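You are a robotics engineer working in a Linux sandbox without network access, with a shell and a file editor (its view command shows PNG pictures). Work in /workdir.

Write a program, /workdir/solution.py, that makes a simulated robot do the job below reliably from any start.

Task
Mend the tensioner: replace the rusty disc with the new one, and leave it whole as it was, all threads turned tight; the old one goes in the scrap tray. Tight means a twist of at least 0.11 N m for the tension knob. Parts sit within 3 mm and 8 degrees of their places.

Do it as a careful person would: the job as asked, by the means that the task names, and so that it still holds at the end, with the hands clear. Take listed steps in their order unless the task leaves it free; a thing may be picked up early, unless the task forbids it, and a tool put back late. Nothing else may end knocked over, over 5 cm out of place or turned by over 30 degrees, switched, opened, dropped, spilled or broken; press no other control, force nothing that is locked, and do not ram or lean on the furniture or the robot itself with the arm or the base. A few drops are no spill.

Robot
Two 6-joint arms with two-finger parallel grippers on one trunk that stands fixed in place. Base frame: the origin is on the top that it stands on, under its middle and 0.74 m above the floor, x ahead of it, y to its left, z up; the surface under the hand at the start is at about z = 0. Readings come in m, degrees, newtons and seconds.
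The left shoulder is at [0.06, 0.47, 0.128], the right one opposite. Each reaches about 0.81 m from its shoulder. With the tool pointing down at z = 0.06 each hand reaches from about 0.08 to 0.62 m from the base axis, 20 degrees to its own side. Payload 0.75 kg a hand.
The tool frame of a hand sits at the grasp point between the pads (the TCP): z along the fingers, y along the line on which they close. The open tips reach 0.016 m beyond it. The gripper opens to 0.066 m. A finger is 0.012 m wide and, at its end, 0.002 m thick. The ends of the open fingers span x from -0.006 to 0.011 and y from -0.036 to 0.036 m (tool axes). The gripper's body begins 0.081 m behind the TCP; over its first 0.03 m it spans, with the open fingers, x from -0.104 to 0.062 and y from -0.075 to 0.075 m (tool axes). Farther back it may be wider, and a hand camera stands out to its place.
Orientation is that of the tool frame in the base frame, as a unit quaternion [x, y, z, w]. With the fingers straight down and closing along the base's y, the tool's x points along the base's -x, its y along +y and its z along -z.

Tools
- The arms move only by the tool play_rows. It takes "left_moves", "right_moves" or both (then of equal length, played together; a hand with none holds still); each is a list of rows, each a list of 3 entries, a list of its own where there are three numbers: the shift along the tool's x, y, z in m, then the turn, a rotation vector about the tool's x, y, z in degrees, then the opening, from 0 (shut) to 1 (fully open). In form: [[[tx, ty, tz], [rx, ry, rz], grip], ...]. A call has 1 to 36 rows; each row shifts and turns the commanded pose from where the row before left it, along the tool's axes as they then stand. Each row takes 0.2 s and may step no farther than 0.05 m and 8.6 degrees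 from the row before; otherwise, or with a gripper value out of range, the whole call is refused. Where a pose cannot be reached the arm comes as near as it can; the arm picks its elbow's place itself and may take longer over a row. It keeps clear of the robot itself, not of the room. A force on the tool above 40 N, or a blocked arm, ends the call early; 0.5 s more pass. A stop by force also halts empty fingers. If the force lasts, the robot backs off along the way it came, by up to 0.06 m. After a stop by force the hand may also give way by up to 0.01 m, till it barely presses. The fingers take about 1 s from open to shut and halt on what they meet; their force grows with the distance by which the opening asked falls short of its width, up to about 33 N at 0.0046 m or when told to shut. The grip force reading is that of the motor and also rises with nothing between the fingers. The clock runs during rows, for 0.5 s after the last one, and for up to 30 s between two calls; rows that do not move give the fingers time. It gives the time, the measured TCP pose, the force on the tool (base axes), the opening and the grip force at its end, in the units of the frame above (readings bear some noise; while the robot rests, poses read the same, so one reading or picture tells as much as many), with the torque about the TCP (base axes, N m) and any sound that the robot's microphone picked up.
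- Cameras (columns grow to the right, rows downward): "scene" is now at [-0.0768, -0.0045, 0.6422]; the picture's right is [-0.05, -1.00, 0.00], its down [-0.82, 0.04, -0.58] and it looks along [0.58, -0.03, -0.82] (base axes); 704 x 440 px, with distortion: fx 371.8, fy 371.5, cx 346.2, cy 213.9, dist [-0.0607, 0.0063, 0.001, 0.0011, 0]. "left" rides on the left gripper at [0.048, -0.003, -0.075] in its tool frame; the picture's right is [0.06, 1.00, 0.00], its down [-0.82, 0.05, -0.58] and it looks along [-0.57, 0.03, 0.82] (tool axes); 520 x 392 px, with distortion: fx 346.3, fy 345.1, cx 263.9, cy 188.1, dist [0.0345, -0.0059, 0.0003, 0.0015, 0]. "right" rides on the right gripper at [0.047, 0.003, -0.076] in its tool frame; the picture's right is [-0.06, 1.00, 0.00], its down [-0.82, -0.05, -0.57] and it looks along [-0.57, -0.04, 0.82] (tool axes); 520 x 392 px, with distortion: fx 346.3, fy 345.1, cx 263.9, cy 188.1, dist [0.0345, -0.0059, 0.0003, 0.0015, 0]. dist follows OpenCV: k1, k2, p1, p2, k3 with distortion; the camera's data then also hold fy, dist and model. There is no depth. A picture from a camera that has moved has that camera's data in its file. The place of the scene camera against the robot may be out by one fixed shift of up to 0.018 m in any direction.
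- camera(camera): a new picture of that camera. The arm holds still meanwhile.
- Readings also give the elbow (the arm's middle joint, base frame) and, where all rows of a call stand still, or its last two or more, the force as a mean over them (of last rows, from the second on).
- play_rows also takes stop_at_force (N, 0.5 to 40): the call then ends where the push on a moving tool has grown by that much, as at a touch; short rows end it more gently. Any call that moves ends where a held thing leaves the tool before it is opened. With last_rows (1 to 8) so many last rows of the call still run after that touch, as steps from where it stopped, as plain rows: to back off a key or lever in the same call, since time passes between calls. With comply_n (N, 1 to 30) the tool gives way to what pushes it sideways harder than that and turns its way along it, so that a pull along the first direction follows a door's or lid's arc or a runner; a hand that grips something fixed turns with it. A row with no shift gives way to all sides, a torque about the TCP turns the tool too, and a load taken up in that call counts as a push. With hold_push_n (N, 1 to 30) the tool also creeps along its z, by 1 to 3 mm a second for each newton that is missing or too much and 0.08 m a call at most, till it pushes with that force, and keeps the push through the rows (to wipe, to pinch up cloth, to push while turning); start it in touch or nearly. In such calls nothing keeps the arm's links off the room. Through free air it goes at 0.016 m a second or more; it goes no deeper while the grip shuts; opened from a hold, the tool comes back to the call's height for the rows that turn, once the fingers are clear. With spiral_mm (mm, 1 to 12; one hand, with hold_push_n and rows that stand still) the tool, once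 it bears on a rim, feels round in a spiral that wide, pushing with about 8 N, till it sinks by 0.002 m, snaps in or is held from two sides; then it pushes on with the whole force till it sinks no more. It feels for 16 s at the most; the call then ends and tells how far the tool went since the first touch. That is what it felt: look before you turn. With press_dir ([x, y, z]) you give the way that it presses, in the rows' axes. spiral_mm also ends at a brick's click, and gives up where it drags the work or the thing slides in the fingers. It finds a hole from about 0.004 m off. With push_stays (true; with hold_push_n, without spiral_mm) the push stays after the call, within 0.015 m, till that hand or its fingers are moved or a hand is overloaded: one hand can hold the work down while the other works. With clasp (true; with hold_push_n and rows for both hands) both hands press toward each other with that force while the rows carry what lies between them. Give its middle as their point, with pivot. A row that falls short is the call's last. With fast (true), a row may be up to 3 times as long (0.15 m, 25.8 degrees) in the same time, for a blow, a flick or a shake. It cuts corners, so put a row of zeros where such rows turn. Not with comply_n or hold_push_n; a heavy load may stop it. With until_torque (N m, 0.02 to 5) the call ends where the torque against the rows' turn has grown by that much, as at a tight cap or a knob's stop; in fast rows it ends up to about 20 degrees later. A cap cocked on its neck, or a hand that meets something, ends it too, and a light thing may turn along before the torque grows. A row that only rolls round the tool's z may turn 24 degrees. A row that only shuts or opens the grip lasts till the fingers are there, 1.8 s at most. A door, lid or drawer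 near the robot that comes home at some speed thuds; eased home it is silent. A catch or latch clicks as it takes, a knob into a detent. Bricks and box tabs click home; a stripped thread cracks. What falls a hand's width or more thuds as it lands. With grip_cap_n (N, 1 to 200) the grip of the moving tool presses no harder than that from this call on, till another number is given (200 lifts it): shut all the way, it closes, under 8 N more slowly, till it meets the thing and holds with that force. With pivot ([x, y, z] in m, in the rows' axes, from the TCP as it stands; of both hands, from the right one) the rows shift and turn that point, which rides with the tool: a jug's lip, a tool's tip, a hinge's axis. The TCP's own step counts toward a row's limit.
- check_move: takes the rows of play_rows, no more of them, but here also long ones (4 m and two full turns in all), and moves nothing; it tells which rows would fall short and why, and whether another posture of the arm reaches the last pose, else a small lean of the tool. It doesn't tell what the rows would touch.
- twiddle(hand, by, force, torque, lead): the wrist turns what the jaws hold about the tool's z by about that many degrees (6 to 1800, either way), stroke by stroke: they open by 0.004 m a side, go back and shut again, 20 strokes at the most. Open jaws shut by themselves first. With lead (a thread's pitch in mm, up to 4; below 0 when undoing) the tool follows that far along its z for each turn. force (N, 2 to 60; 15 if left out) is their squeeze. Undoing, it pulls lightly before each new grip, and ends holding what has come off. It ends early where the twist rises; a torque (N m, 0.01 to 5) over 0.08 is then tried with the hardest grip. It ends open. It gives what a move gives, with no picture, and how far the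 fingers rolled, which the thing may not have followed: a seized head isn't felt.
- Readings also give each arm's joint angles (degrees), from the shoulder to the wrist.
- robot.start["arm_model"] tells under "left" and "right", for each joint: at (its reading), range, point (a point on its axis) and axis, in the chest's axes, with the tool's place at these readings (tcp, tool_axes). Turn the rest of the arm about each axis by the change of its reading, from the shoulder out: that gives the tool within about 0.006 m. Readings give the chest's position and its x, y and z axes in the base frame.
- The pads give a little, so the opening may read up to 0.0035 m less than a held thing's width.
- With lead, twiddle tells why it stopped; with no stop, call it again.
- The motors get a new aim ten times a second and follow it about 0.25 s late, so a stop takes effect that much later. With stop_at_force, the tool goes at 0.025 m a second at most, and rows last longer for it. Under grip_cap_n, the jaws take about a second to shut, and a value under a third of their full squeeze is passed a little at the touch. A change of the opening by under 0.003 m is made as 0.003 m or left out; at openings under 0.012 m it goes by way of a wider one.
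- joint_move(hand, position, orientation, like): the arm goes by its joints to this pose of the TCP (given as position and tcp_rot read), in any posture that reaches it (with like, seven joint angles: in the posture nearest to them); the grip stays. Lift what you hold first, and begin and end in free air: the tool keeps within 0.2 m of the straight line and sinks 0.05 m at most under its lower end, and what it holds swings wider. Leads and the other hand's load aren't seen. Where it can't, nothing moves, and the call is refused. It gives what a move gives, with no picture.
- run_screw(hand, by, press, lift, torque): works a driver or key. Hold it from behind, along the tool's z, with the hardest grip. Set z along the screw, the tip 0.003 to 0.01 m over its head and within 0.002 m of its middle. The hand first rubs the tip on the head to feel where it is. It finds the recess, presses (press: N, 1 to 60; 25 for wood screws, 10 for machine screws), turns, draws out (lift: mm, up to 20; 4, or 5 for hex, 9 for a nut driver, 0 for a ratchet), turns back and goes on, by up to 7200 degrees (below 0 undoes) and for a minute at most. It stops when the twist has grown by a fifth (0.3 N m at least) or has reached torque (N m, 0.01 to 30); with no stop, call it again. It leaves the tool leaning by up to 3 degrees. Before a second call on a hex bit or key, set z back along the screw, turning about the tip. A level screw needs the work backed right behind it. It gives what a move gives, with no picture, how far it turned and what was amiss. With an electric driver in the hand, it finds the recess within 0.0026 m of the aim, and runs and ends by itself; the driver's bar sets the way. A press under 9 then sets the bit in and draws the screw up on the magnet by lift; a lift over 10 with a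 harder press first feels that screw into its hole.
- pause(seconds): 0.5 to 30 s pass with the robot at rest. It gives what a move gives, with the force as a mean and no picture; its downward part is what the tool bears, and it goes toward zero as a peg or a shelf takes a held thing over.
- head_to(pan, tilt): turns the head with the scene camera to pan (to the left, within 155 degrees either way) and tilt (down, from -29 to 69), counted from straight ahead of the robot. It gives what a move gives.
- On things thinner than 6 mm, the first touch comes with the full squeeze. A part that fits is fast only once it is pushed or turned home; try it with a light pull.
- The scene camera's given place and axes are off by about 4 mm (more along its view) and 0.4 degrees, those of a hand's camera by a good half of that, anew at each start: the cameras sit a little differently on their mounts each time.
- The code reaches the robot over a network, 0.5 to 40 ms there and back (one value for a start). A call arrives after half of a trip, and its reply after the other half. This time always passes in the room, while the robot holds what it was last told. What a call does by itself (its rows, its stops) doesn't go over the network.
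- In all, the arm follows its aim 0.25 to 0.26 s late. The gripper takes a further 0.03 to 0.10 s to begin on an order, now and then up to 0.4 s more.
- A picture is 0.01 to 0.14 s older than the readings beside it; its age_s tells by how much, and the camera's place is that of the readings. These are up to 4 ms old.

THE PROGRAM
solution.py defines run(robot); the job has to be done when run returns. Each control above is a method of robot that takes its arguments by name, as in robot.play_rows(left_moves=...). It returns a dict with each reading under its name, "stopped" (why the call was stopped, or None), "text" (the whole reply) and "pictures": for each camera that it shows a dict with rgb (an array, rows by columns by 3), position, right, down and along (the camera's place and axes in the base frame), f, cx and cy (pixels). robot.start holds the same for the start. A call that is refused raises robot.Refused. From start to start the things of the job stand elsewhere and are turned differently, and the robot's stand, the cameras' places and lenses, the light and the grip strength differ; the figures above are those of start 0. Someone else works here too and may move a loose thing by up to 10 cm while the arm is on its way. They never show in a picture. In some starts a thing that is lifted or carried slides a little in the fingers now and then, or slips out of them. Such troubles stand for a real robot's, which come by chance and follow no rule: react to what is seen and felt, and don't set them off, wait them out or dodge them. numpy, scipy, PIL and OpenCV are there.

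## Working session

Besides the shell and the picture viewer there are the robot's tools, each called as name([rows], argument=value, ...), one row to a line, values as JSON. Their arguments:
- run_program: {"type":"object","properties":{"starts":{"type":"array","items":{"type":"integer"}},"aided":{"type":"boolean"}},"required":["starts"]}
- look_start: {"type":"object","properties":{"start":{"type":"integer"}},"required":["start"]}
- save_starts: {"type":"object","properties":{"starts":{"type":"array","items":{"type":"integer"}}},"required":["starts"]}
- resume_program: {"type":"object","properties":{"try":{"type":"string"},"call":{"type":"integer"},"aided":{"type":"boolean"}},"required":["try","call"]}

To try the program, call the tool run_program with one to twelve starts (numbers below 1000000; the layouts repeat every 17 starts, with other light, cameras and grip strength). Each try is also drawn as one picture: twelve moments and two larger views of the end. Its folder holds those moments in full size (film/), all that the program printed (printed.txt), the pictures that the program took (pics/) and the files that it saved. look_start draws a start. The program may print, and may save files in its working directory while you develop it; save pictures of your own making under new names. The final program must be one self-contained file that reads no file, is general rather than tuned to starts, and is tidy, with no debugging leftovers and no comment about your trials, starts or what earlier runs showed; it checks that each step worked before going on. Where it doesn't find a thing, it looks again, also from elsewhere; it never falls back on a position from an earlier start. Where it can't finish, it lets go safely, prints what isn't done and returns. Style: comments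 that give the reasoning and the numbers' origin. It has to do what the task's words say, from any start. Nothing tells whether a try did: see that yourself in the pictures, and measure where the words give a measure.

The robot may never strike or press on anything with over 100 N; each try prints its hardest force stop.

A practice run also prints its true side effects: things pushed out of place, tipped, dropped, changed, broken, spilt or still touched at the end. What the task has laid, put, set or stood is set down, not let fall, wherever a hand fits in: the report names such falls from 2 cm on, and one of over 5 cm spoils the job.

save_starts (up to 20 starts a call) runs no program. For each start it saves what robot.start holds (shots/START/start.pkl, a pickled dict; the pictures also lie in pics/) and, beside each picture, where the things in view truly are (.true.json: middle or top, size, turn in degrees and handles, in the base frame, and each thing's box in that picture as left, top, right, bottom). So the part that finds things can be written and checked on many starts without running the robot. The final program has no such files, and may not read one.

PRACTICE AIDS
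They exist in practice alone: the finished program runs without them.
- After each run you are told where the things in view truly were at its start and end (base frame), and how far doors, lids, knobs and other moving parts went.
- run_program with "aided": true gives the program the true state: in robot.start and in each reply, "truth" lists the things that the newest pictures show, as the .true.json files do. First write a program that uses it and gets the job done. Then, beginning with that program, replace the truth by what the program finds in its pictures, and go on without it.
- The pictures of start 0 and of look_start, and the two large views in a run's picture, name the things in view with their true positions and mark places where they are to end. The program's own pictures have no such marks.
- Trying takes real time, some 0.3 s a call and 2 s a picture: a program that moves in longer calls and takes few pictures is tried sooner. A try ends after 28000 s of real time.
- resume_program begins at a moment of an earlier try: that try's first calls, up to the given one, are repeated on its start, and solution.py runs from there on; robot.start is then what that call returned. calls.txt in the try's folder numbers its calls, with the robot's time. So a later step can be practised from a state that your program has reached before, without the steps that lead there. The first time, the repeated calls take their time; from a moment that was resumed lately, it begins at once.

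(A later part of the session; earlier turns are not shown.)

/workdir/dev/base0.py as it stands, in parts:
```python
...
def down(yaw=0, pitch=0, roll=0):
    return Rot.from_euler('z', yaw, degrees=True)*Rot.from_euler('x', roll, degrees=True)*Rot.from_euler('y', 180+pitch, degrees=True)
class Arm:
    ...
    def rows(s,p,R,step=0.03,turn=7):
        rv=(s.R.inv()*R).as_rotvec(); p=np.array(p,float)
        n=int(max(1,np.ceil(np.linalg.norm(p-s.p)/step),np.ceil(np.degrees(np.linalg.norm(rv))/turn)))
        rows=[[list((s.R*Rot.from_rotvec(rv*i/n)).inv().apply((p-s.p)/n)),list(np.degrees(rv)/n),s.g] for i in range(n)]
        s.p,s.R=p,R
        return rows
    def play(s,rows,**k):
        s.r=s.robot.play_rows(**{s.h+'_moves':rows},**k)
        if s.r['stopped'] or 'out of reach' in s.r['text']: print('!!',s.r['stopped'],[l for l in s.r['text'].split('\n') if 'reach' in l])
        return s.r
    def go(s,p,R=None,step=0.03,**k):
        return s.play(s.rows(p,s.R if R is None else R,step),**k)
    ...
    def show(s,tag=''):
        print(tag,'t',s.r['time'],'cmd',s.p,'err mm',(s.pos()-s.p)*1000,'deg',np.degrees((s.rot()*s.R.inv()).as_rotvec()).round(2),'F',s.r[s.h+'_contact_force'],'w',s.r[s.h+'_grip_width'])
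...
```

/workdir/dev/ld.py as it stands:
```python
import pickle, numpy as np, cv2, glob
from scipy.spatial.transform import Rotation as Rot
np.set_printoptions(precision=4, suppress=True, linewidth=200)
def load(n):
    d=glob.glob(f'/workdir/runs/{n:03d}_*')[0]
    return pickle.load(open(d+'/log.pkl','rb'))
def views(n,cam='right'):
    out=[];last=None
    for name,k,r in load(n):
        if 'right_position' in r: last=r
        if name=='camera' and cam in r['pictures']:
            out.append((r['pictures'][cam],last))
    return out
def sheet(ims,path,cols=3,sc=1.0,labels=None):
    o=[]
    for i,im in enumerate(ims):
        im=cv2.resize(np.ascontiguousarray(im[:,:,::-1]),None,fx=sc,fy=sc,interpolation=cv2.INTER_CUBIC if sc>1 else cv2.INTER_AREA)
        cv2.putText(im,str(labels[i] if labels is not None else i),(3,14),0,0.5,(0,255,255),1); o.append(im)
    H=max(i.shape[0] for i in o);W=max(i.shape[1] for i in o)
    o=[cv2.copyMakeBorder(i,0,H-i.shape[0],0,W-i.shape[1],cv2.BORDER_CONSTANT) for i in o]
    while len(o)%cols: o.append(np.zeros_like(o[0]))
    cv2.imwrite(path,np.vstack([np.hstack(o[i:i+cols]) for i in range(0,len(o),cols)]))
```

View /workdir/pics/a.png

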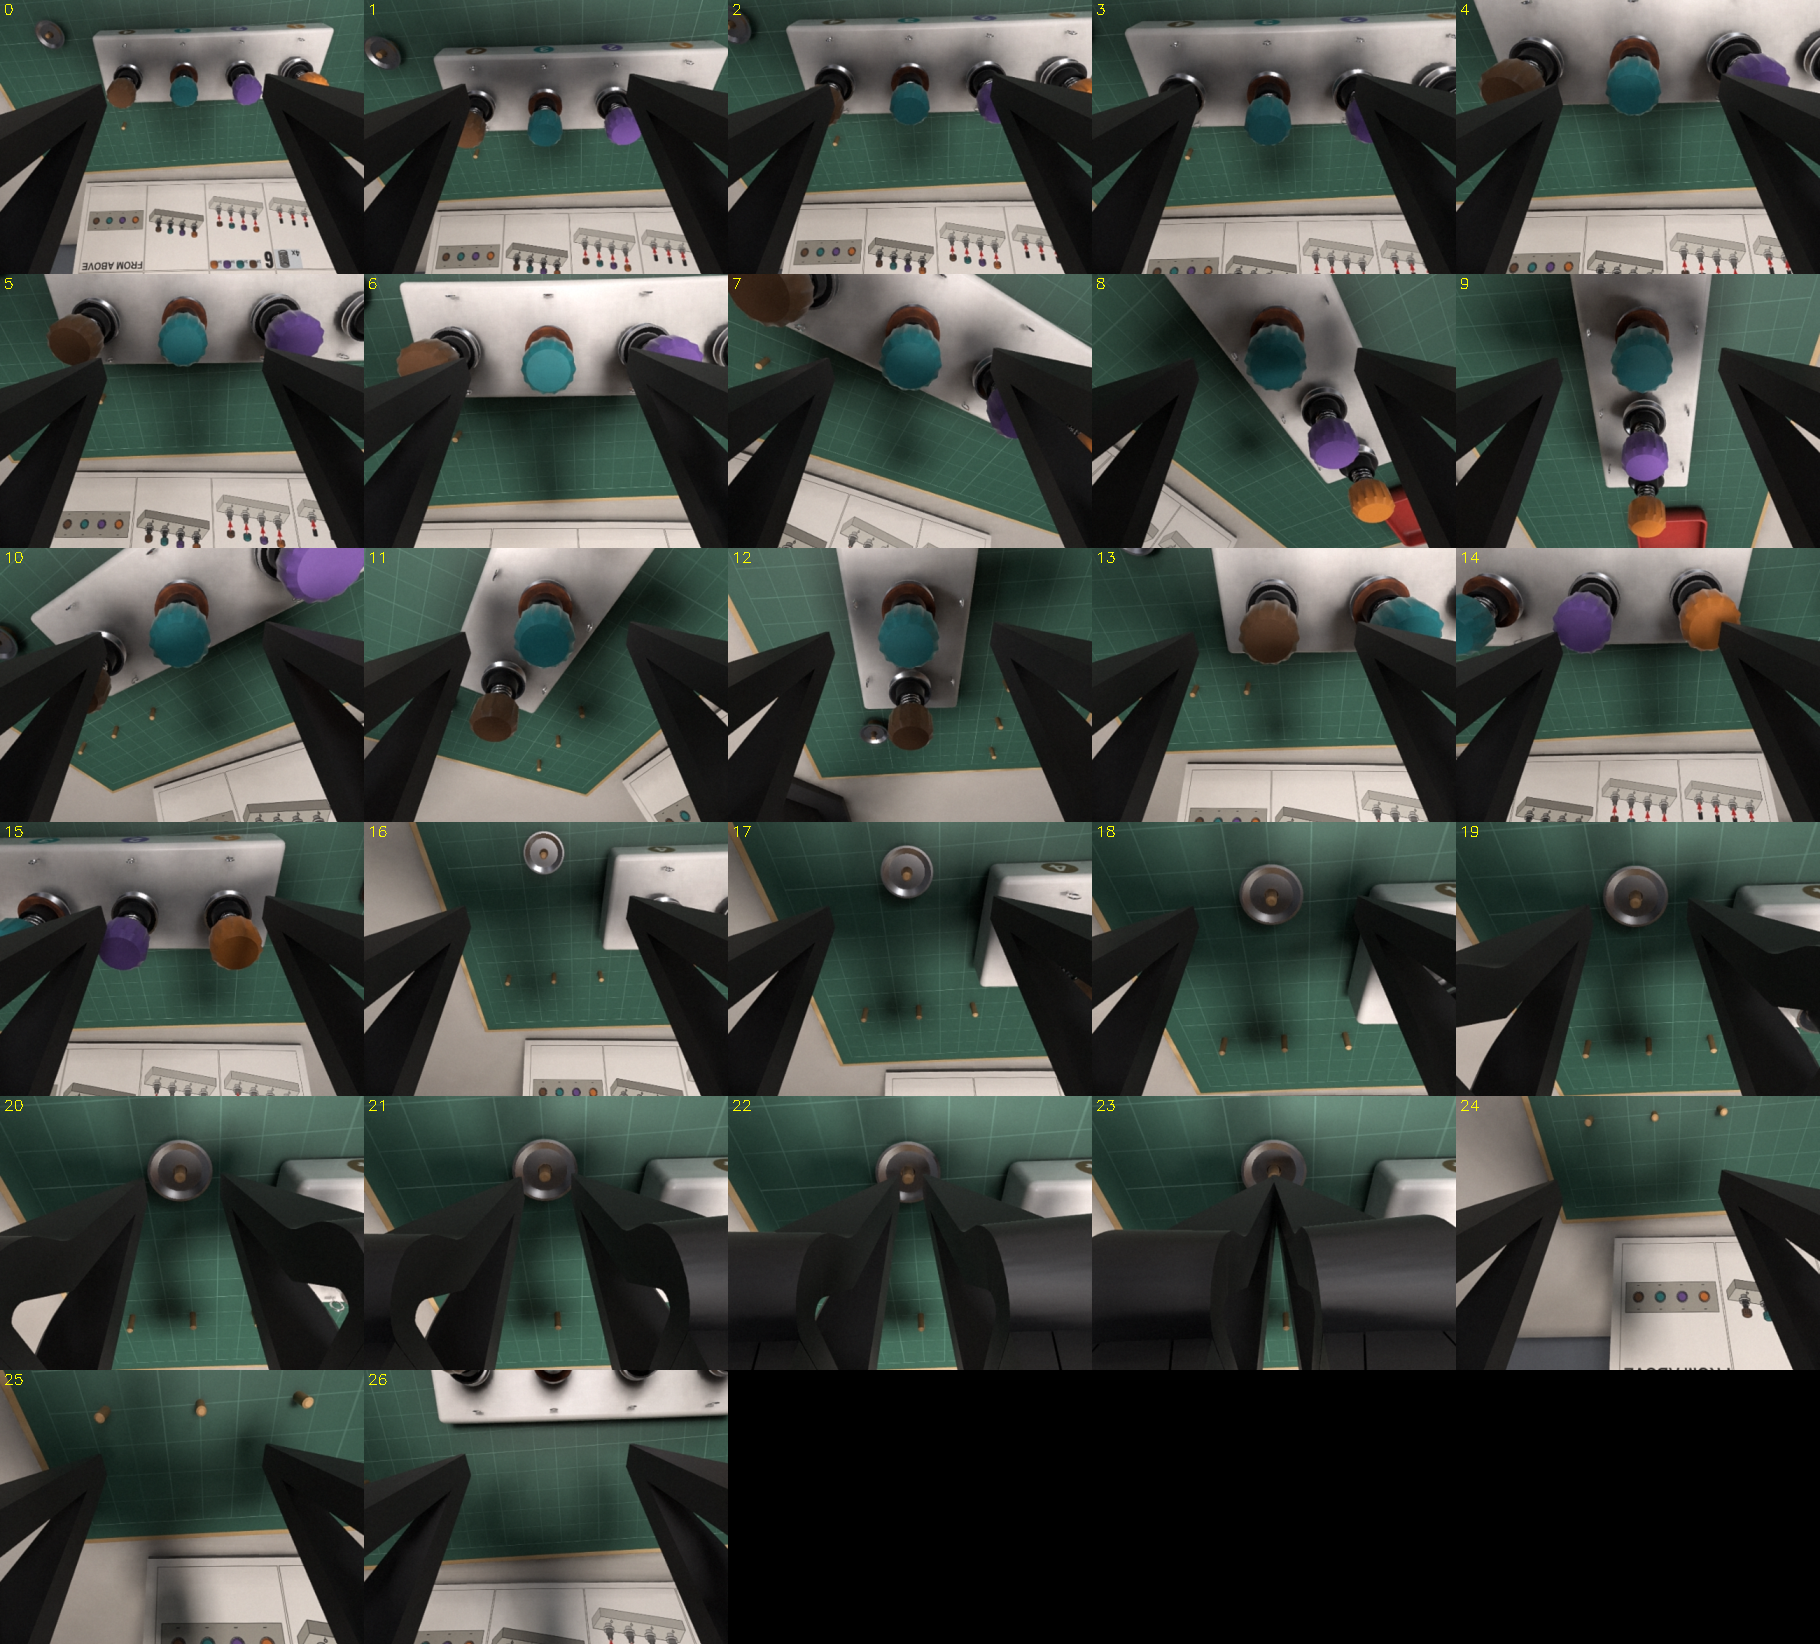

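```bash
cd /workdir; cat > dev/cam.py <<'E'
import numpy as np, cv2
from scipy.spatial.transform import Rotation as Rot
def campose(p):
    M=np.array([p['right'],p['down'],p['along']]).T
    U,_,Vt=np.linalg.svd(M)
    return U@Vt, np.array(p['position'],float)
def proj_c(p,X):
    x=X[...,0]/X[...,2]; y=X[...,1]/X[...,2]
    k1,k2,p1,p2,k3=p['dist']; r2=x*x+y*y
    d=1+k1*r2+k2*r2*r2+k3*r2**3
    xd=x*d+2*p1*x*y+p2*(r2+2*x*x); yd=y*d+p1*(r2+2*y*y)+2*p2*x*y
    return np.stack([p['f']*xd+p['cx'],p['fy']*yd+p['cy']],-1)
def proj(p,X,pose=None):
    R,t=campose(p) if pose is None else pose
    return proj_c(p,(np.asarray(X)-t)@R)
def rays(p,uv):
    K=np.array([[p['f'],0,p['cx']],[0,p['fy'],p['cy']],[0,0,1]])
    n=cv2.undistortPoints(np.asarray(uv,float).reshape(-1,1,2),K,np.array(p['dist'])).reshape(-1,2)
    return np.c_[n,np.ones(len(n))]
def rectify(p,z,x0,x1,y0,y1,res,pose=None):
    xs=np.arange(x1,x0,-res); ys=np.arange(y1,y0,-res)
    X=np.stack([*np.meshgrid(xs,ys,indexing='ij'),np.full((len(xs),len(ys)),z)],-1)
    uv=proj(p,X,pose).astype(np.float32)
    return cv2.remap(p['rgb'],uv[...,0],uv[...,1],cv2.INTER_CUBIC)
E
python3 -c "
import sys; sys.path.insert(0,'dev')
from ld import *; from cam import *
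V=views(5)
ims=[np.clip(rectify(V[i][0],0.009,0.15,0.45,-0.40,-0.15,0.0005)*1.8,0,255).astype('u1') for i in (16,17,18)]
ims+=[np.clip(rectify(V[i][0],0.009,0.25,0.55,-0.40,-0.15,0.0005)*1.8,0,255).astype('u1') for i in (24,25)]
sp=views(5,'scene')[0][0]
ims+=[rectify(sp,0.009,0.1,0.55,-0.45,0.3,0.0015)]
sheet(ims,'pics/a.png',3,1)
"
```

```text
(no output)
```

View /workdir/pics/a.png

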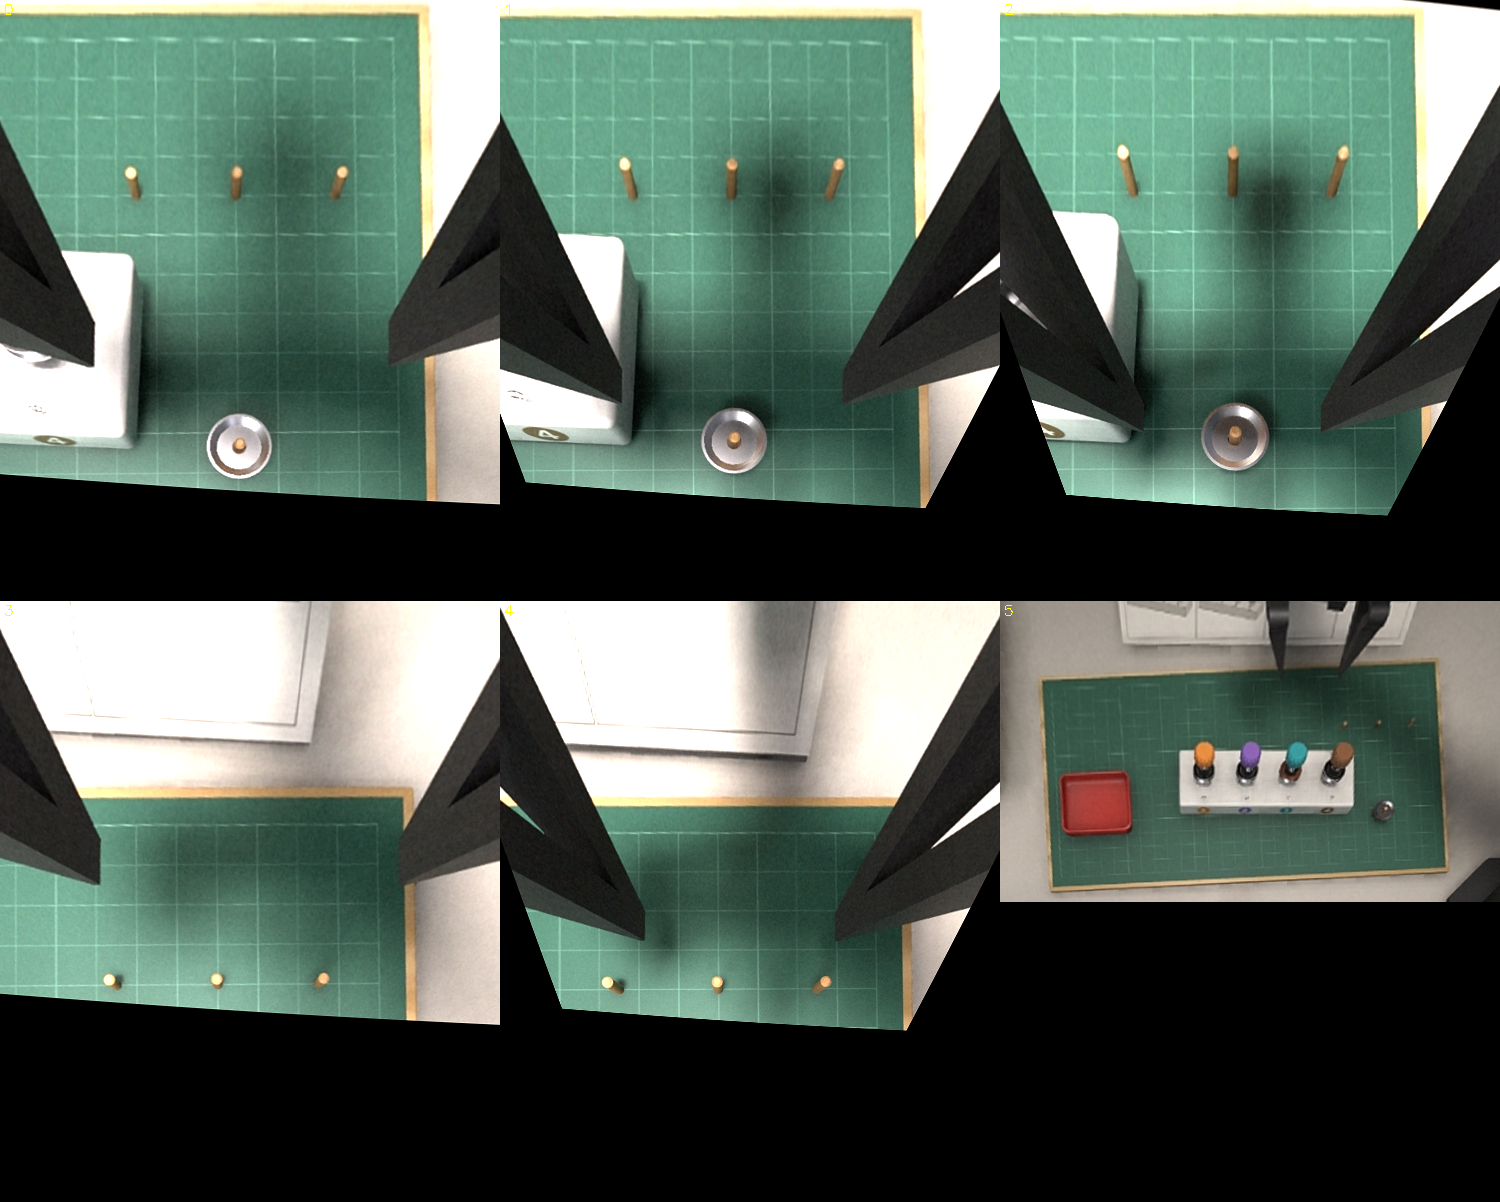

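```bash
cd /workdir; python3 -c "
import sys; sys.path.insert(0,'dev')
from ld import *; from cam import *
V=views(5)
def g(im): return (255*(im/255.)**0.7).astype('u1')
a=cv2.imread('runs/002_start1/pics/008_right.png')[:,:,::-1]
ims=[g(a[160:320,180:340]),g(V[6][0]['rgb'][40:200,180:340]),g(V[9][0]['rgb'][160:320,190:350]),g(V[18][0]['rgb'][30:190,180:340]),g(V[18][0]['rgb'][40:200,360:520]),g(V[21][0]['rgb'][40:200,180:340])]
sheet(ims,'pics/a.png',3,3.4)
"
```

```text
(no output)
```

View /workdir/pics/a.png

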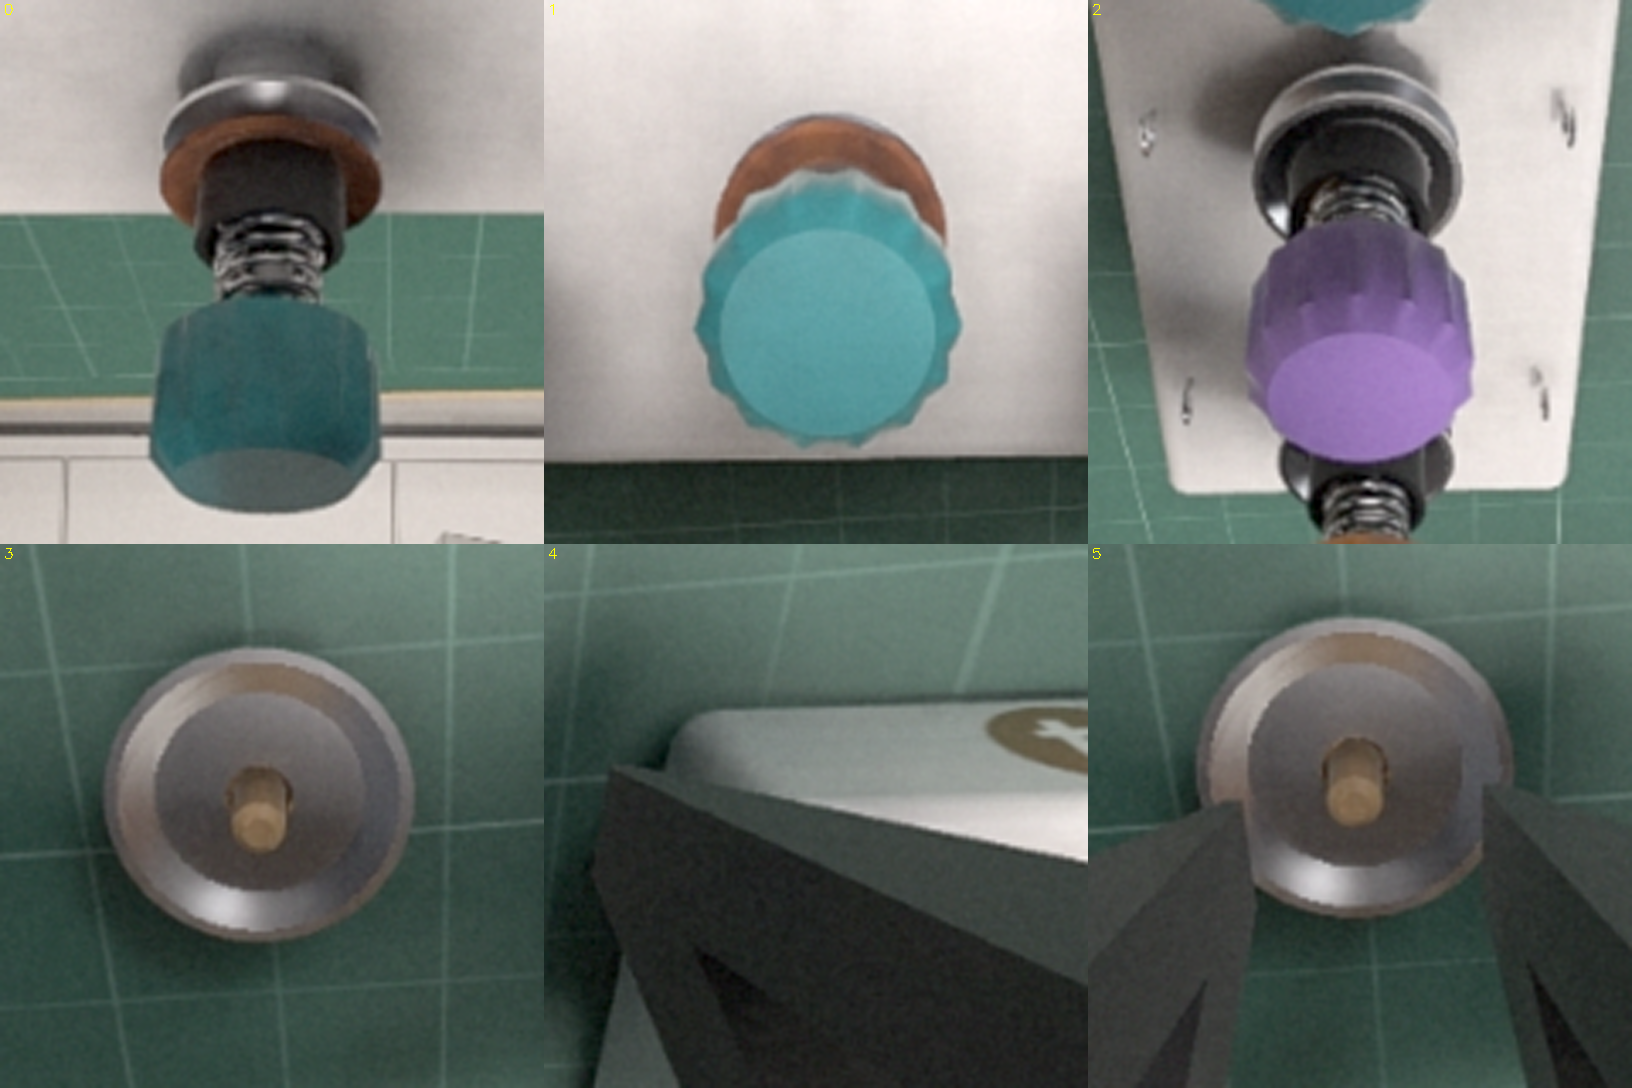

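```bash
cd /workdir; cat > dev/ba.py <<'E'
import sys; sys.path.insert(0,'/workdir/dev')
from ld import *; from cam import *
def samp(img,uv):
    uv=uv.astype(np.float32)
    return cv2.remap(img,uv[...,0],uv[...,1],cv2.INTER_LINEAR,borderMode=cv2.BORDER_CONSTANT,borderValue=0)
def prep(p):
    rgb=p['rgb'].astype(np.float32)
    v=rgb.max(2); s=(v-rgb.min(2))/(v+1)
    m=(v>130)&(s<0.25)
    w=np.median(rgb[m],0) if m.sum()>200 else np.ones(3)
    return rgb*(w.mean()/w).astype(np.float32)
def hsv(c):
    sh=c.shape
    return cv2.cvtColor(np.ascontiguousarray(c.reshape(-1,1,3)/255,np.float32),cv2.COLOR_RGB2HSV).reshape(sh)
def cls(c,name):
    h,s,v=np.moveaxis(hsv(c),-1,0)
    if name=='mat': return (h>115)&(h<170)&(s>0.17)&(v>0.07)
    if name=='deck': return (s<0.2)&(v>0.27)
    if name=='k1': return (h>15)&(h<40)&(s>0.55)&(v>0.2)
    if name=='k2': return (h>250)&(h<300)&(s>0.25)&(v>0.15)
    if name=='k3': return (h>168)&(h<205)&(s>0.3)&(v>0.13)
    if name=='k4': return (h>8)&(h<40)&(s>0.35)&(v>0.13)
    if name=='wood': return (h>15)&(h<60)&(s>0.25)&(v>0.13)
    if name=='notmat': return ~cls(c,'mat')&(v>0.2)
    if name=='bg': return cls(c,'mat')|cls(c,'deck')
    if name=='any': return v>0.02
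def edges(img,uv,n,inn,out,reach,ridge=False):
    t=np.arange(-reach-4,reach+4.01,0.5)
    tan=n[:,::-1]*[1,-1]
    pr=sum(samp(img,uv[:,None]+n[:,None]*t[None,:,None]+k*tan[:,None]) for k in (-1,0,1))/3
    c=np.arange(8,len(t)-8)
    a=(pr[:,c-3]+pr[:,c-4]+pr[:,c-5])/3; b=(pr[:,c+3]+pr[:,c+4]+pr[:,c+5])/3
    if ridge:
        L=pr.sum(-1); sc=np.minimum(L[:,c]-a.sum(-1),L[:,c]-b.sum(-1))/(L[:,c]+30)
        sc=sc*cls(a,'mat')*cls(b,'mat'); j=sc.argmax(1); i=np.arange(len(uv)); ok=sc[i,j]>0.04
        w=np.arange(-4,5); g=L[i[:,None],c[j][:,None]+w]; g=np.maximum(g-np.maximum(g[:,:1],g[:,-1:]),0)
        return t[c[j]]+0.5*(g*w).sum(1)/(g.sum(1)+1e-6), ok
    g=np.linalg.norm(pr[:,c+1]-pr[:,c-1],axis=-1)
    sc=g*cls(a,inn)*cls(b,out)*np.exp(-0.5*(t[c]/reach)**2); j=sc.argmax(1); i=np.arange(len(uv))
    d=(b-a)[i,j]; ok=(sc[i,j]>3)&(np.linalg.norm(d,axis=1)>12)
    w=np.arange(-3,4); k=c[j][:,None]+w
    g=np.maximum(((pr[i[:,None],k+1]-pr[i[:,None],k-1])*d[:,None]).sum(-1),0)**2
    return t[c[j]]+0.5*(g*w).sum(1)/(g.sum(1)+1e-6), ok
TH=np.linspace(0,2*np.pi,120,endpoint=False)
def support(rings,pose,K=40):
    R,t=pose
    P=np.concatenate([np.c_[c[0]+r*np.cos(TH),c[1]+r*np.sin(TH),np.full(len(TH),c[2])] for c,r in rings])
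    Xc=(P-t)@R; x=Xc[:,:2]/Xc[:,2:]
    a=np.linspace(0,2*np.pi,K,endpoint=False); n=np.c_[np.cos(a),np.sin(a)]
    return (x@n.T).argmax(0),n,P
def rbox(lo,hi,r,pose,n=24):
    R,t=pose; lo=np.array(lo)+r; hi=np.array(hi)-r; X=[];N=[];ok=[]
    for ax in range(3):
        b,c=(ax+1)%3,(ax+2)%3
        for sb in (-1,1):
            for sc in (-1,1):
                m=[n,3*n,6][ax]; P=np.zeros((m,3)); P[:,ax]=np.linspace(lo[ax],hi[ax],m+2)[1:-1]
                P[:,b]=hi[b] if sb>0 else lo[b]; P[:,c]=hi[c] if sc>0 else lo[c]
                v=P-t; v[:,ax]=0; d=np.linalg.norm(v,axis=1,keepdims=True); v/=d
                e=np.eye(3)[ax]; nn=np.cross(v,e); nn*=np.sign(nn[:,b]*sb+nn[:,c]*sc)[:,None]
                nn=nn*np.sqrt(1-(r/d)**2)-v*r/d
                X.append(P+r*nn);N.append(nn);ok.append((nn[:,b]*sb>0)&(nn[:,c]*sc>0))
    return np.concatenate(X),np.concatenate(N),np.concatenate(ok)
S0=dict(H=0.036,r=0.004,W=0.04,L=0.125,kr=0.013,kz=0.096,kr0=0.013,kt=0.010,ktz=0.099,gx=0.0,gy=0.0,ga=0.0,lz=0.024,lr=0.0075,dx=0.227,dy=-0.265,dr=0.015,dz=0.023,kb=0.082)
DECK=np.array([0.265,-0.09,0])
def model(S,pose,p,fix=None):
    out=[]; R,t=pose; fx={} if fix is None else fix
    def nrm(X,N):
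        d=proj(p,X+1e-5*N,pose)-proj(p,X,pose); return d
    X,N,ok=rbox(DECK+[-S['W'],-S['L'],0.009],DECK+[S['W'],S['L'],0.009+S['H']],S['r'],pose)
    n=(N@R)[:,:2]; n/=np.linalg.norm(n,axis=1)[:,None]
    out.append(('box',X,n,ok&(X[:,2]>0.016),'deck','mat'))
    for k in range(4):
        c=DECK+[0,0.09-0.06*k,0]
        idx,n,P=support([(c+[0,0,S['kb']],S['kr0']),(c+[0,0,S['kz']],S['kr']),(c+[0,0,S['ktz']],S['kt'])],pose,60)
        idx=fx.setdefault(k,idx)
        out.append((f'k{k+1}',P[idx],n,np.ones(len(n),bool),f'k{k+1}','bg'))
        X=c+np.c_[S['kt']*np.cos(TH[::4]),S['kt']*np.sin(TH[::4]),np.full(30,S['ktz'])]
        T=nrm(X,np.c_[-np.sin(TH[::4]),np.cos(TH[::4]),np.zeros(30)]); n=T[:,::-1]*[1,-1]; n/=np.linalg.norm(n,axis=1)[:,None]
        out.append((f't{k+1}',X,n,np.ones(30,bool),f'k{k+1}',f'k{k+1}'))
    ca,sa=np.cos(S['ga']),np.sin(S['ga'])
    ii,jj=np.meshgrid(np.arange(-12,12),np.arange(-14,16),indexing='ij'); ii=ii.ravel();jj=jj.ravel()
    for ax in (0,1):
        a=(ii+0.5*(ax==0))*0.02; b=(jj+0.5*(ax==1))*0.02
        X=np.c_[0.3+S['gx']+ca*a-sa*b,-0.1+S['gy']+sa*a+ca*b,np.full(len(a),0.009)]
        T=nrm(X,np.array([ca,sa,0]) if ax==0 else np.array([-sa,ca,0])); n=T[:,::-1]*[1,-1]; n/=np.linalg.norm(n,axis=1)[:,None]
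        out.append(('grid',X,n,(X[:,0]<0.425)&(X[:,1]>-0.345),None,None))
    c=np.array([S['dx'],S['dy'],S['dz']]); idx,n,P=support([(c,S['dr'])],pose,60); idx=fx.setdefault('d',idx)
    out.append(('disc',P[idx],n,np.ones(60,bool),'notmat','mat'))
    return out,fx
def measure(S,pose,p,img,reach,use=None):
    M,fx=model(S,pose,p); obs=[]
    for j,(nm,X,n,ok,inn,out) in enumerate(M):
        if use and not use(nm): continue
        z=((X-pose[1])@pose[0]); uv=proj(p,X,pose)
        ok=ok&(z[:,2]>0.03)&(np.abs(z[:,0]/z[:,2])<0.9)&(np.abs(z[:,1]/z[:,2])<0.7)&(uv[:,0]>5)&(uv[:,0]<514)&(uv[:,1]>5)&(uv[:,1]<386)
        i=np.flatnonzero(ok)
        if len(i)==0: continue
        d,g=edges(img,uv[i],n[i],inn,out,reach,ridge=nm=='grid'); i=i[g]
        obs.append((j,nm,i,uv[i]+n[i]*d[g,None],n[i]))
    return obs,fx
def resid(S,pose,p,obs,fx):
    M,_=model(S,pose,p,fx)
    return np.concatenate([((proj(p,M[j][1][i],pose)-uv)*n).sum(1)*(0.5 if nm[0]=='k' else 1) for j,nm,i,uv,n in obs])
def bump(pose,d):
    R,t=pose; return Rot.from_rotvec(d[3:]).as_matrix()@R, t+d[:3]
def draw(p,S,pose,obs,sc=2):
    im=cv2.resize((255*(p['rgb']/255.)**0.7).astype('u1'),None,fx=sc,fy=sc,interpolation=cv2.INTER_CUBIC)
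    M,_=model(S,pose,p)
    for j,nm,i,uv,n in obs:
        for a,b in zip(proj(p,M[j][1][i],pose),uv):
            cv2.circle(im,tuple(((b+.5)*sc).astype(int)),1,(255,0,0),-1); cv2.circle(im,tuple(((a+.5)*sc).astype(int)),1,(255,255,0),-1)
    return im
def ba(V,S,poses,free,reach,use=None,prior=1.0):
    A=np.zeros((len(free),len(free))); b=np.zeros(len(free)); keep=[]; rms=[]; OB=[]
    for (p,_),pose in zip(V,poses):
        if 'img' not in p: p['img']=prep(p)
        obs,fx=measure(S,pose,p,p['img'],reach,use); OB.append(obs)
        r=resid(S,pose,p,obs,fx)
        Jp=np.array([(resid(S,bump(pose,np.eye(6)[k]*1e-5),p,obs,fx)-r)/1e-5 for k in range(6)]).T
        Js=np.array([(resid({**S,k:S[k]+1e-5},pose,p,obs,fx)-r)/1e-5 for k in free]).reshape(len(free),len(r)).T
        w=1/(1+(r/max(0.4,reach/4))**2)
        H=Jp.T@(Jp*w[:,None])+np.diag([1/0.01**2]*3+[1/0.05**2]*3)*prior; Hi=np.linalg.inv(H); B=Jp.T@(Js*w[:,None]); g=Jp.T@(w*r)
        A+=Js.T@(Js*w[:,None])-B.T@Hi@B; b+=Js.T@(w*r)-B.T@Hi@g; keep.append((Hi,B,g)); rms.append((len(r),np.median(np.abs(r))))
    ds=-np.linalg.solve(A+np.eye(len(free))*1e3,b) if free else np.zeros(0)
    S={**S,**{k:S[k]+d for k,d in zip(free,ds)}}
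    return S,[bump(pose,-Hi@(g+B@ds)) for pose,(Hi,B,g) in zip(poses,keep)],rms,OB
E
cat > dev/ba1.py <<'E'
from ba import *
V=views(5)[:16]; poses=[campose(v[0]) for v in V]; S=dict(S0)
ng=lambda n:n!='grid' and n[0]!='t'
for reach,free in [(20,[]),(14,[]),(10,[]),(8,['H']),(6,['H']),(4,['H','kr','kr0','kz','dr']),(4,['H','kr','kr0','kz','dr'])]:
    S,poses,rms,OB=ba(V,S,poses,free,reach,ng,prior=10)
print(S); print([(n,round(m,2)) for n,m in rms])
pickle.dump((S,poses),open('dev/ba1.pkl','wb'))
sheet([draw(V[i][0],S,poses[i],OB[i]) for i in (0,2,6,9)],'pics/a.png',2,0.8)
ims=[np.clip(rectify(V[i][0],0.009,0.2,0.45,-0.25,0.0,0.0005,poses[i])*1.8,0,255).astype('u1') for i in (0,2,9)]
sheet(ims,'pics/b.png',3,1)
E
time python3 dev/ba1.py
```

```text
{'H': np.float64(0.030629630819082064), 'r': 0.004, 'W': 0.04, 'L': 0.125, 'kr': np.float64(0.013026559017177336), 'kz': np.float64(0.0959483092668628), 'kr0': np.float64(0.012319493311330755), 'kt': 0.01, 'ktz': 0.099, 'gx': 0.0, 'gy': 0.0, 'ga': 0.0, 'lz': 0.024, 'lr': 0.0075, 'dx': 0.227, 'dy': -0.265, 'dr': np.float64(0.014767896429389443), 'dz': 0.023, 'kb': 0.082}
[(292, np.float64(0.25)), (199, np.float64(0.29)), (152, np.float64(0.24)), (113, np.float64(0.16)), (132, np.float64(0.29)), (165, np.float64(0.23)), (200, np.float64(0.2)), (112, np.float64(0.26)), (199, np.float64(0.21)), (234, np.float64(0.18)), (155, np.float64(0.29)), (161, np.float64(0.2)), (196, np.float64(0.2)), (104, np.float64(0.21)), (124, np.float64(0.24)), (118, np.float64(0.29))]
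real	0m3.808s
user	0m3.747s
sys	0m0.186s
```

View /workdir/pics/a.png

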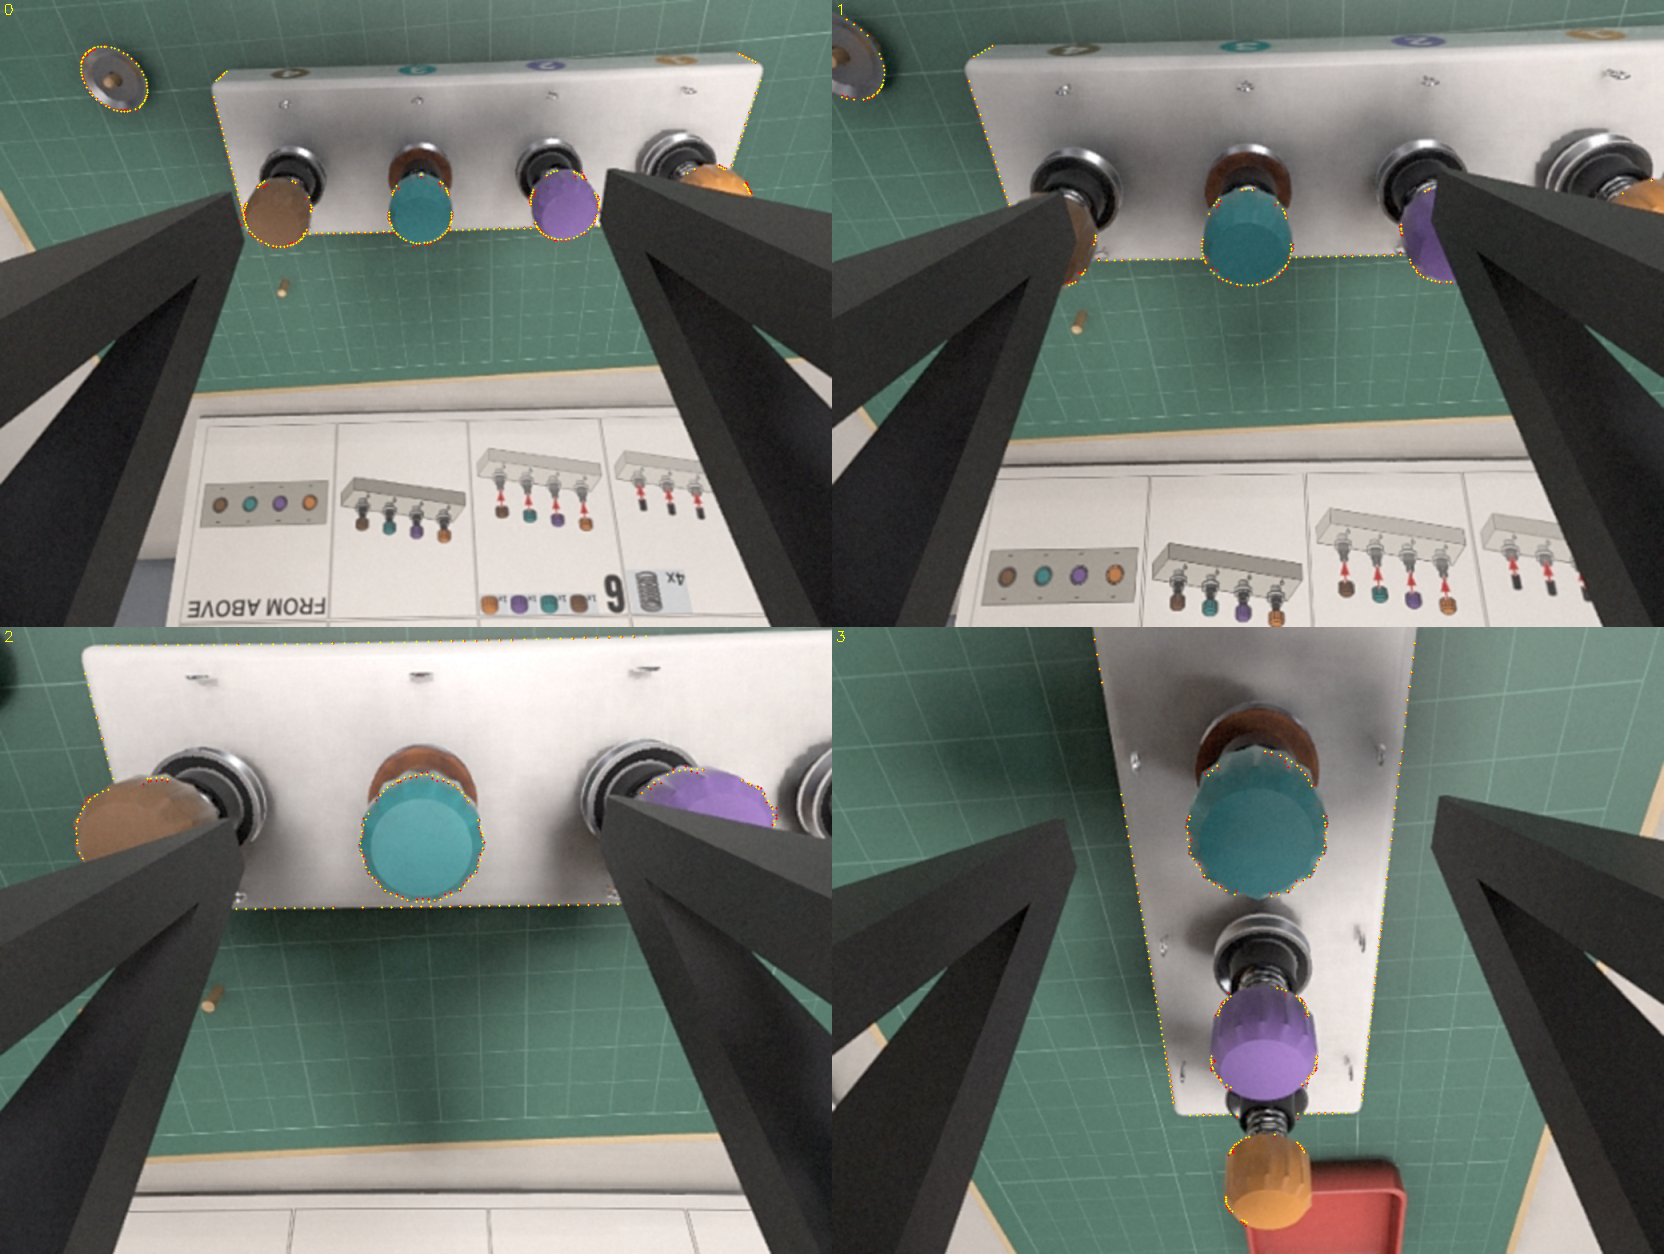

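```bash
cd /workdir; cat > dev/ba2.py <<'E'
from ba import *
V=views(5); S,poses=pickle.load(open('dev/ba1.pkl','rb'))
# grid phase
pts=[[],[]]
for i in (0,1,2,9,12):
    p=V[i][0]; im=rectify(p,0.009,0.18,0.42,-0.3,0.05,0.0005,poses[i]).astype(np.float32); m=cv2.erode(cls(im,'mat').astype('u1'),np.ones((9,9)))>0
    g=im.sum(2); h=g-cv2.GaussianBlur(g,(0,0),3); ys,xs=np.nonzero(m); X=0.42-ys*0.0005-0.3; Y=0.05-xs*0.0005+0.1; w=h[ys,xs]
    best=max((abs(np.sum(w*np.exp(2j*np.pi*(np.cos(a)*X+np.sin(a)*Y)/0.02)))+abs(np.sum(w*np.exp(2j*np.pi*(-np.sin(a)*X+np.cos(a)*Y)/0.02))),a) for a in np.radians(np.arange(-5,5,0.1)))
    a=best[1]; u=np.angle(np.sum(w*np.exp(2j*np.pi*(np.cos(a)*X+np.sin(a)*Y)/0.02)))/2/np.pi*0.02; v=np.angle(np.sum(w*np.exp(2j*np.pi*(-np.sin(a)*X+np.cos(a)*Y)/0.02)))/2/np.pi*0.02
    print(i,np.degrees(a),u,v)
    if i==0: S.update(ga=a,gx=u,gy=v)
F=['H','kr','kr0','kz','dr','gx','gy','ga']
V1=V[:16]
for reach,free in [(5,['gx','gy','ga']),(4,F),(4,F),(3,F+['dx','dy','kt','r']),(3,F+['dx','dy','kt','r']),(3,F+['dx','dy','kt','r','ktz','W','L']),(2,F+['dx','dy','kt','r','ktz','W','L']),(2,F+['dx','dy','kt','r','ktz','W','L'])]:
    S,poses,rms,OB=ba(V1,S,poses,free,reach)
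print({k:round(float(v)*1000,2) for k,v in S.items()})
# other views: start from the error of the nearest fitted view
def carry(i,j):
    R0,t0=campose(V[i][0]); R1,t1=poses[i]; Rj,tj=campose(V[j][0])
    return R1@R0.T@Rj, tj+t1-t0
for j in range(16,19):
    ps=[carry(j-1 if j>16 else 13,j)]
    for reach in (10,8,6,4,3,2,2): _,ps,rm,ob=ba([V[j]],S,ps,[],reach,(lambda n:n!='grid') if reach>7 else None,prior=10)
    poses+=ps; rms+=rm
off=np.array([0.047,0.003,-0.076])
for (p,r),(R,t),q in zip(V,poses,rms):
    R0,t0=campose(p); Rt=Rot.from_quat(r['right_tcp_rot']).as_matrix()
    dR=R@R0.T; tcp=t-dR@Rt@off; tcp0=t0-Rt@off
    print(tcp0.round(3),np.array(r['right_joint angles'])[[0,1,3,4,5,6]].round(0),'dTCP',((tcp-tcp0)*1000).round(1),'rot',np.degrees(Rot.from_matrix(dR).as_rotvec()).round(2),q[0],round(q[1],2))
pickle.dump((S,poses),open('dev/ba2.pkl','wb'))
E
time python3 dev/ba2.py
```

```text
0 3.0999999999999712 0.00885232414033174 -0.0010656942925219295
1 2.9999999999999716 0.009210372398985046 -0.0009029482119935917
2 3.49999999999997 0.00821719066372126 -0.0017685677471009275
9 2.899999999999972 0.008998929162375435 -0.0005019081893836429
12 2.9999999999999716 0.007932477728469839 -0.0014202589352984014
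{'H': 29.87, 'r': 3.86, 'W': 39.94, 'L': 124.86, 'kr': 13.25, 'kz': 94.82, 'kr0': 12.45, 'kt': 10.51, 'ktz': 98.65, 'gx': 8.46, 'gy': -0.25, 'ga': 50.02, 'lz': 24.0, 'lr': 7.5, 'dx': 226.75, 'dy': -263.45, 'dr': 14.56, 'dz': 23.0, 'kb': 82.0}
[ 0.206 -0.12   0.226] [68.  3. 86.  0. 90. 68.] dTCP [ 0.1  1.7 -0.8] rot [-0.05 -1.16  2.02] 543 0.16
[ 0.206 -0.119  0.166] [68.  5. 96.  0. 79. 68.] dTCP [-0.8  3.1  0.6] rot [-0.08 -1.13  2.23] 419 0.16
[ 0.232 -0.12   0.162] [64.  7. 94. -0. 79. 64.] dTCP [-2.4  2.9 -1.7] rot [-0.16 -1.08  2.24] 310 0.15
[ 0.235 -0.118  0.133] [64.  8. 98. -0. 73. 64.] dTCP [-0.9  3.  -0.4] rot [-0.11 -1.09  2.29] 263 0.16
[ 0.263 -0.12   0.128] [60. 11. 95. -0. 73. 60.] dTCP [-3.4  3.2 -1.7] rot [-0.14 -1.07  2.39] 265 0.16
[ 0.265 -0.121  0.148] [60. 11. 91. -0. 79. 60.] dTCP [-1.2  3.1 -2.7] rot [-0.06 -1.1   2.25] 329 0.18
[ 0.264 -0.122  0.128] [55. 15. 90.  9. 81. 53.] dTCP [-0.1  2.1 -1. ] rot [ 0.04 -1.6   2.25] 363 0.14
[ 0.268 -0.121  0.117] [60. 13. 94. -0. 74. 30.] dTCP [-1.6  3.  -2.1] rot [-0.28 -0.57  1.77] 274 0.16
[ 0.267 -0.12   0.117] [60. 13. 95. -0. 74.  0.] dTCP [-1.2  2.7 -1.9] rot [-0.2 -0.7  1.8] 463 0.14
[ 0.267 -0.121  0.116] [ 60.  13.  95.  -0.  74. -30.] dTCP [-1.3  2.4 -1.9] rot [-0.34 -0.57  2.09] 530 0.15
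[ 0.266 -0.12   0.117] [60. 13. 95. -0. 73. 90.] dTCP [-0.8  2.9 -1.8] rot [-0.26 -1.07  2.85] 314 0.14
[ 0.266 -0.121  0.117] [ 60.  13.  95.  -0.  73. 119.] dTCP [-0.1  2.6 -2. ] rot [-0.43 -1.28  2.37] 363 0.13
[ 0.267 -0.121  0.118] [ 60.  13.  95.  -0.  74. 149.] dTCP [-0.2  2.4 -2. ] rot [-0.55 -1.21  2.7 ] 385 0.15
[ 0.266 -0.179  0.119] [ 55.   4. 107.  -0.  71.  55.] dTCP [-0.6  2.8 -1.6] rot [-0.27 -0.94  2.15] 229 0.15
[ 0.268 -0.033  0.128] [65. 26. 72. -0. 81. 65.] dTCP [-1.5  0.7 -2.5] rot [-0.09 -1.12  2.15] 263 0.17
[ 0.24  -0.028  0.126] [68. 26. 73. -0. 83. 68.] dTCP [-0.1  3.1 -2.9] rot [-0.03 -1.1   2.21] 253 0.15
[ 0.229 -0.264  0.138] [ 51. -14. 123.  -0.  72.  51.] dTCP [ 0.5  5.6 -1.8] rot [-0.37 -1.21  2.29] 213 0.32
[ 0.23  -0.264  0.087] [ 51. -11. 130.  -0.  60.  51.] dTCP [ 0.   2.9 -0.2] rot [-0.32 -1.07  2.34] 216 0.36
[ 0.229 -0.265  0.057] [ 51.  -7. 134.  -0.  53.  51.] dTCP [ 1.   3.5 -3. ] rot [-0.44 -1.5   2.28] 197 0.46
real	0m9.963s
user	0m10.051s
sys	0m0.120s
```

```bash
cd /workdir; cat > dev/e3.py <<'E'
def dither(a,P,R,amp=0.008):
    a.go(P,R); rows=[]
    for k in range(8):
        rows+=a.rows(P+np.array([0.4,0.4,1])*amp*(-1)**k*(1-k/8),a.R)
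    rows+=a.rows(P,a.R)
    a.play(rows); a.show('dither')
def brief(r): print([l for l in r['text'].split('\n') if not l.startswith(('left','chest','head','right_elbow'))],r['stopped'])
def main(robot):
    a=Arm(robot)
    a.go([0.33,-0.47,0.2],down())
    for g in (1,0.8,0.6,0.45,0.3,0.15,0):
        a.g=g; a.go(a.p); a.r=robot.pause(seconds=0.5); robot.camera(camera='right')
    a.g=0.65
    dR=Rot.from_rotvec(np.radians([-0.15,-1.1,2.25])); dp=np.array([-0.001,0.0029,-0.0018])
    R=dR.inv()*down()
    P=np.array([0.265,-0.12,0.0])-dp
    a.go(P+[0,0,0.2],R)
    dither(a,P+[0,0,0.135],R); robot.camera(camera='right')
    dither(a,P+[0,0,0.100],R,0.006); robot.camera(camera='right')
    a.g=0; brief(a.go(a.p,grip_cap_n=15)); robot.camera(camera='right')
    r=robot.twiddle(hand='right',by=-360,lead=-1.0); brief(r); robot.camera(camera='right')
    r=robot.twiddle(hand='right',by=-720,lead=-1.0); brief(r); robot.camera(camera='right')
E
cat dev/base0.py dev/e3.py > solution.py
```

```text
(no output)
```

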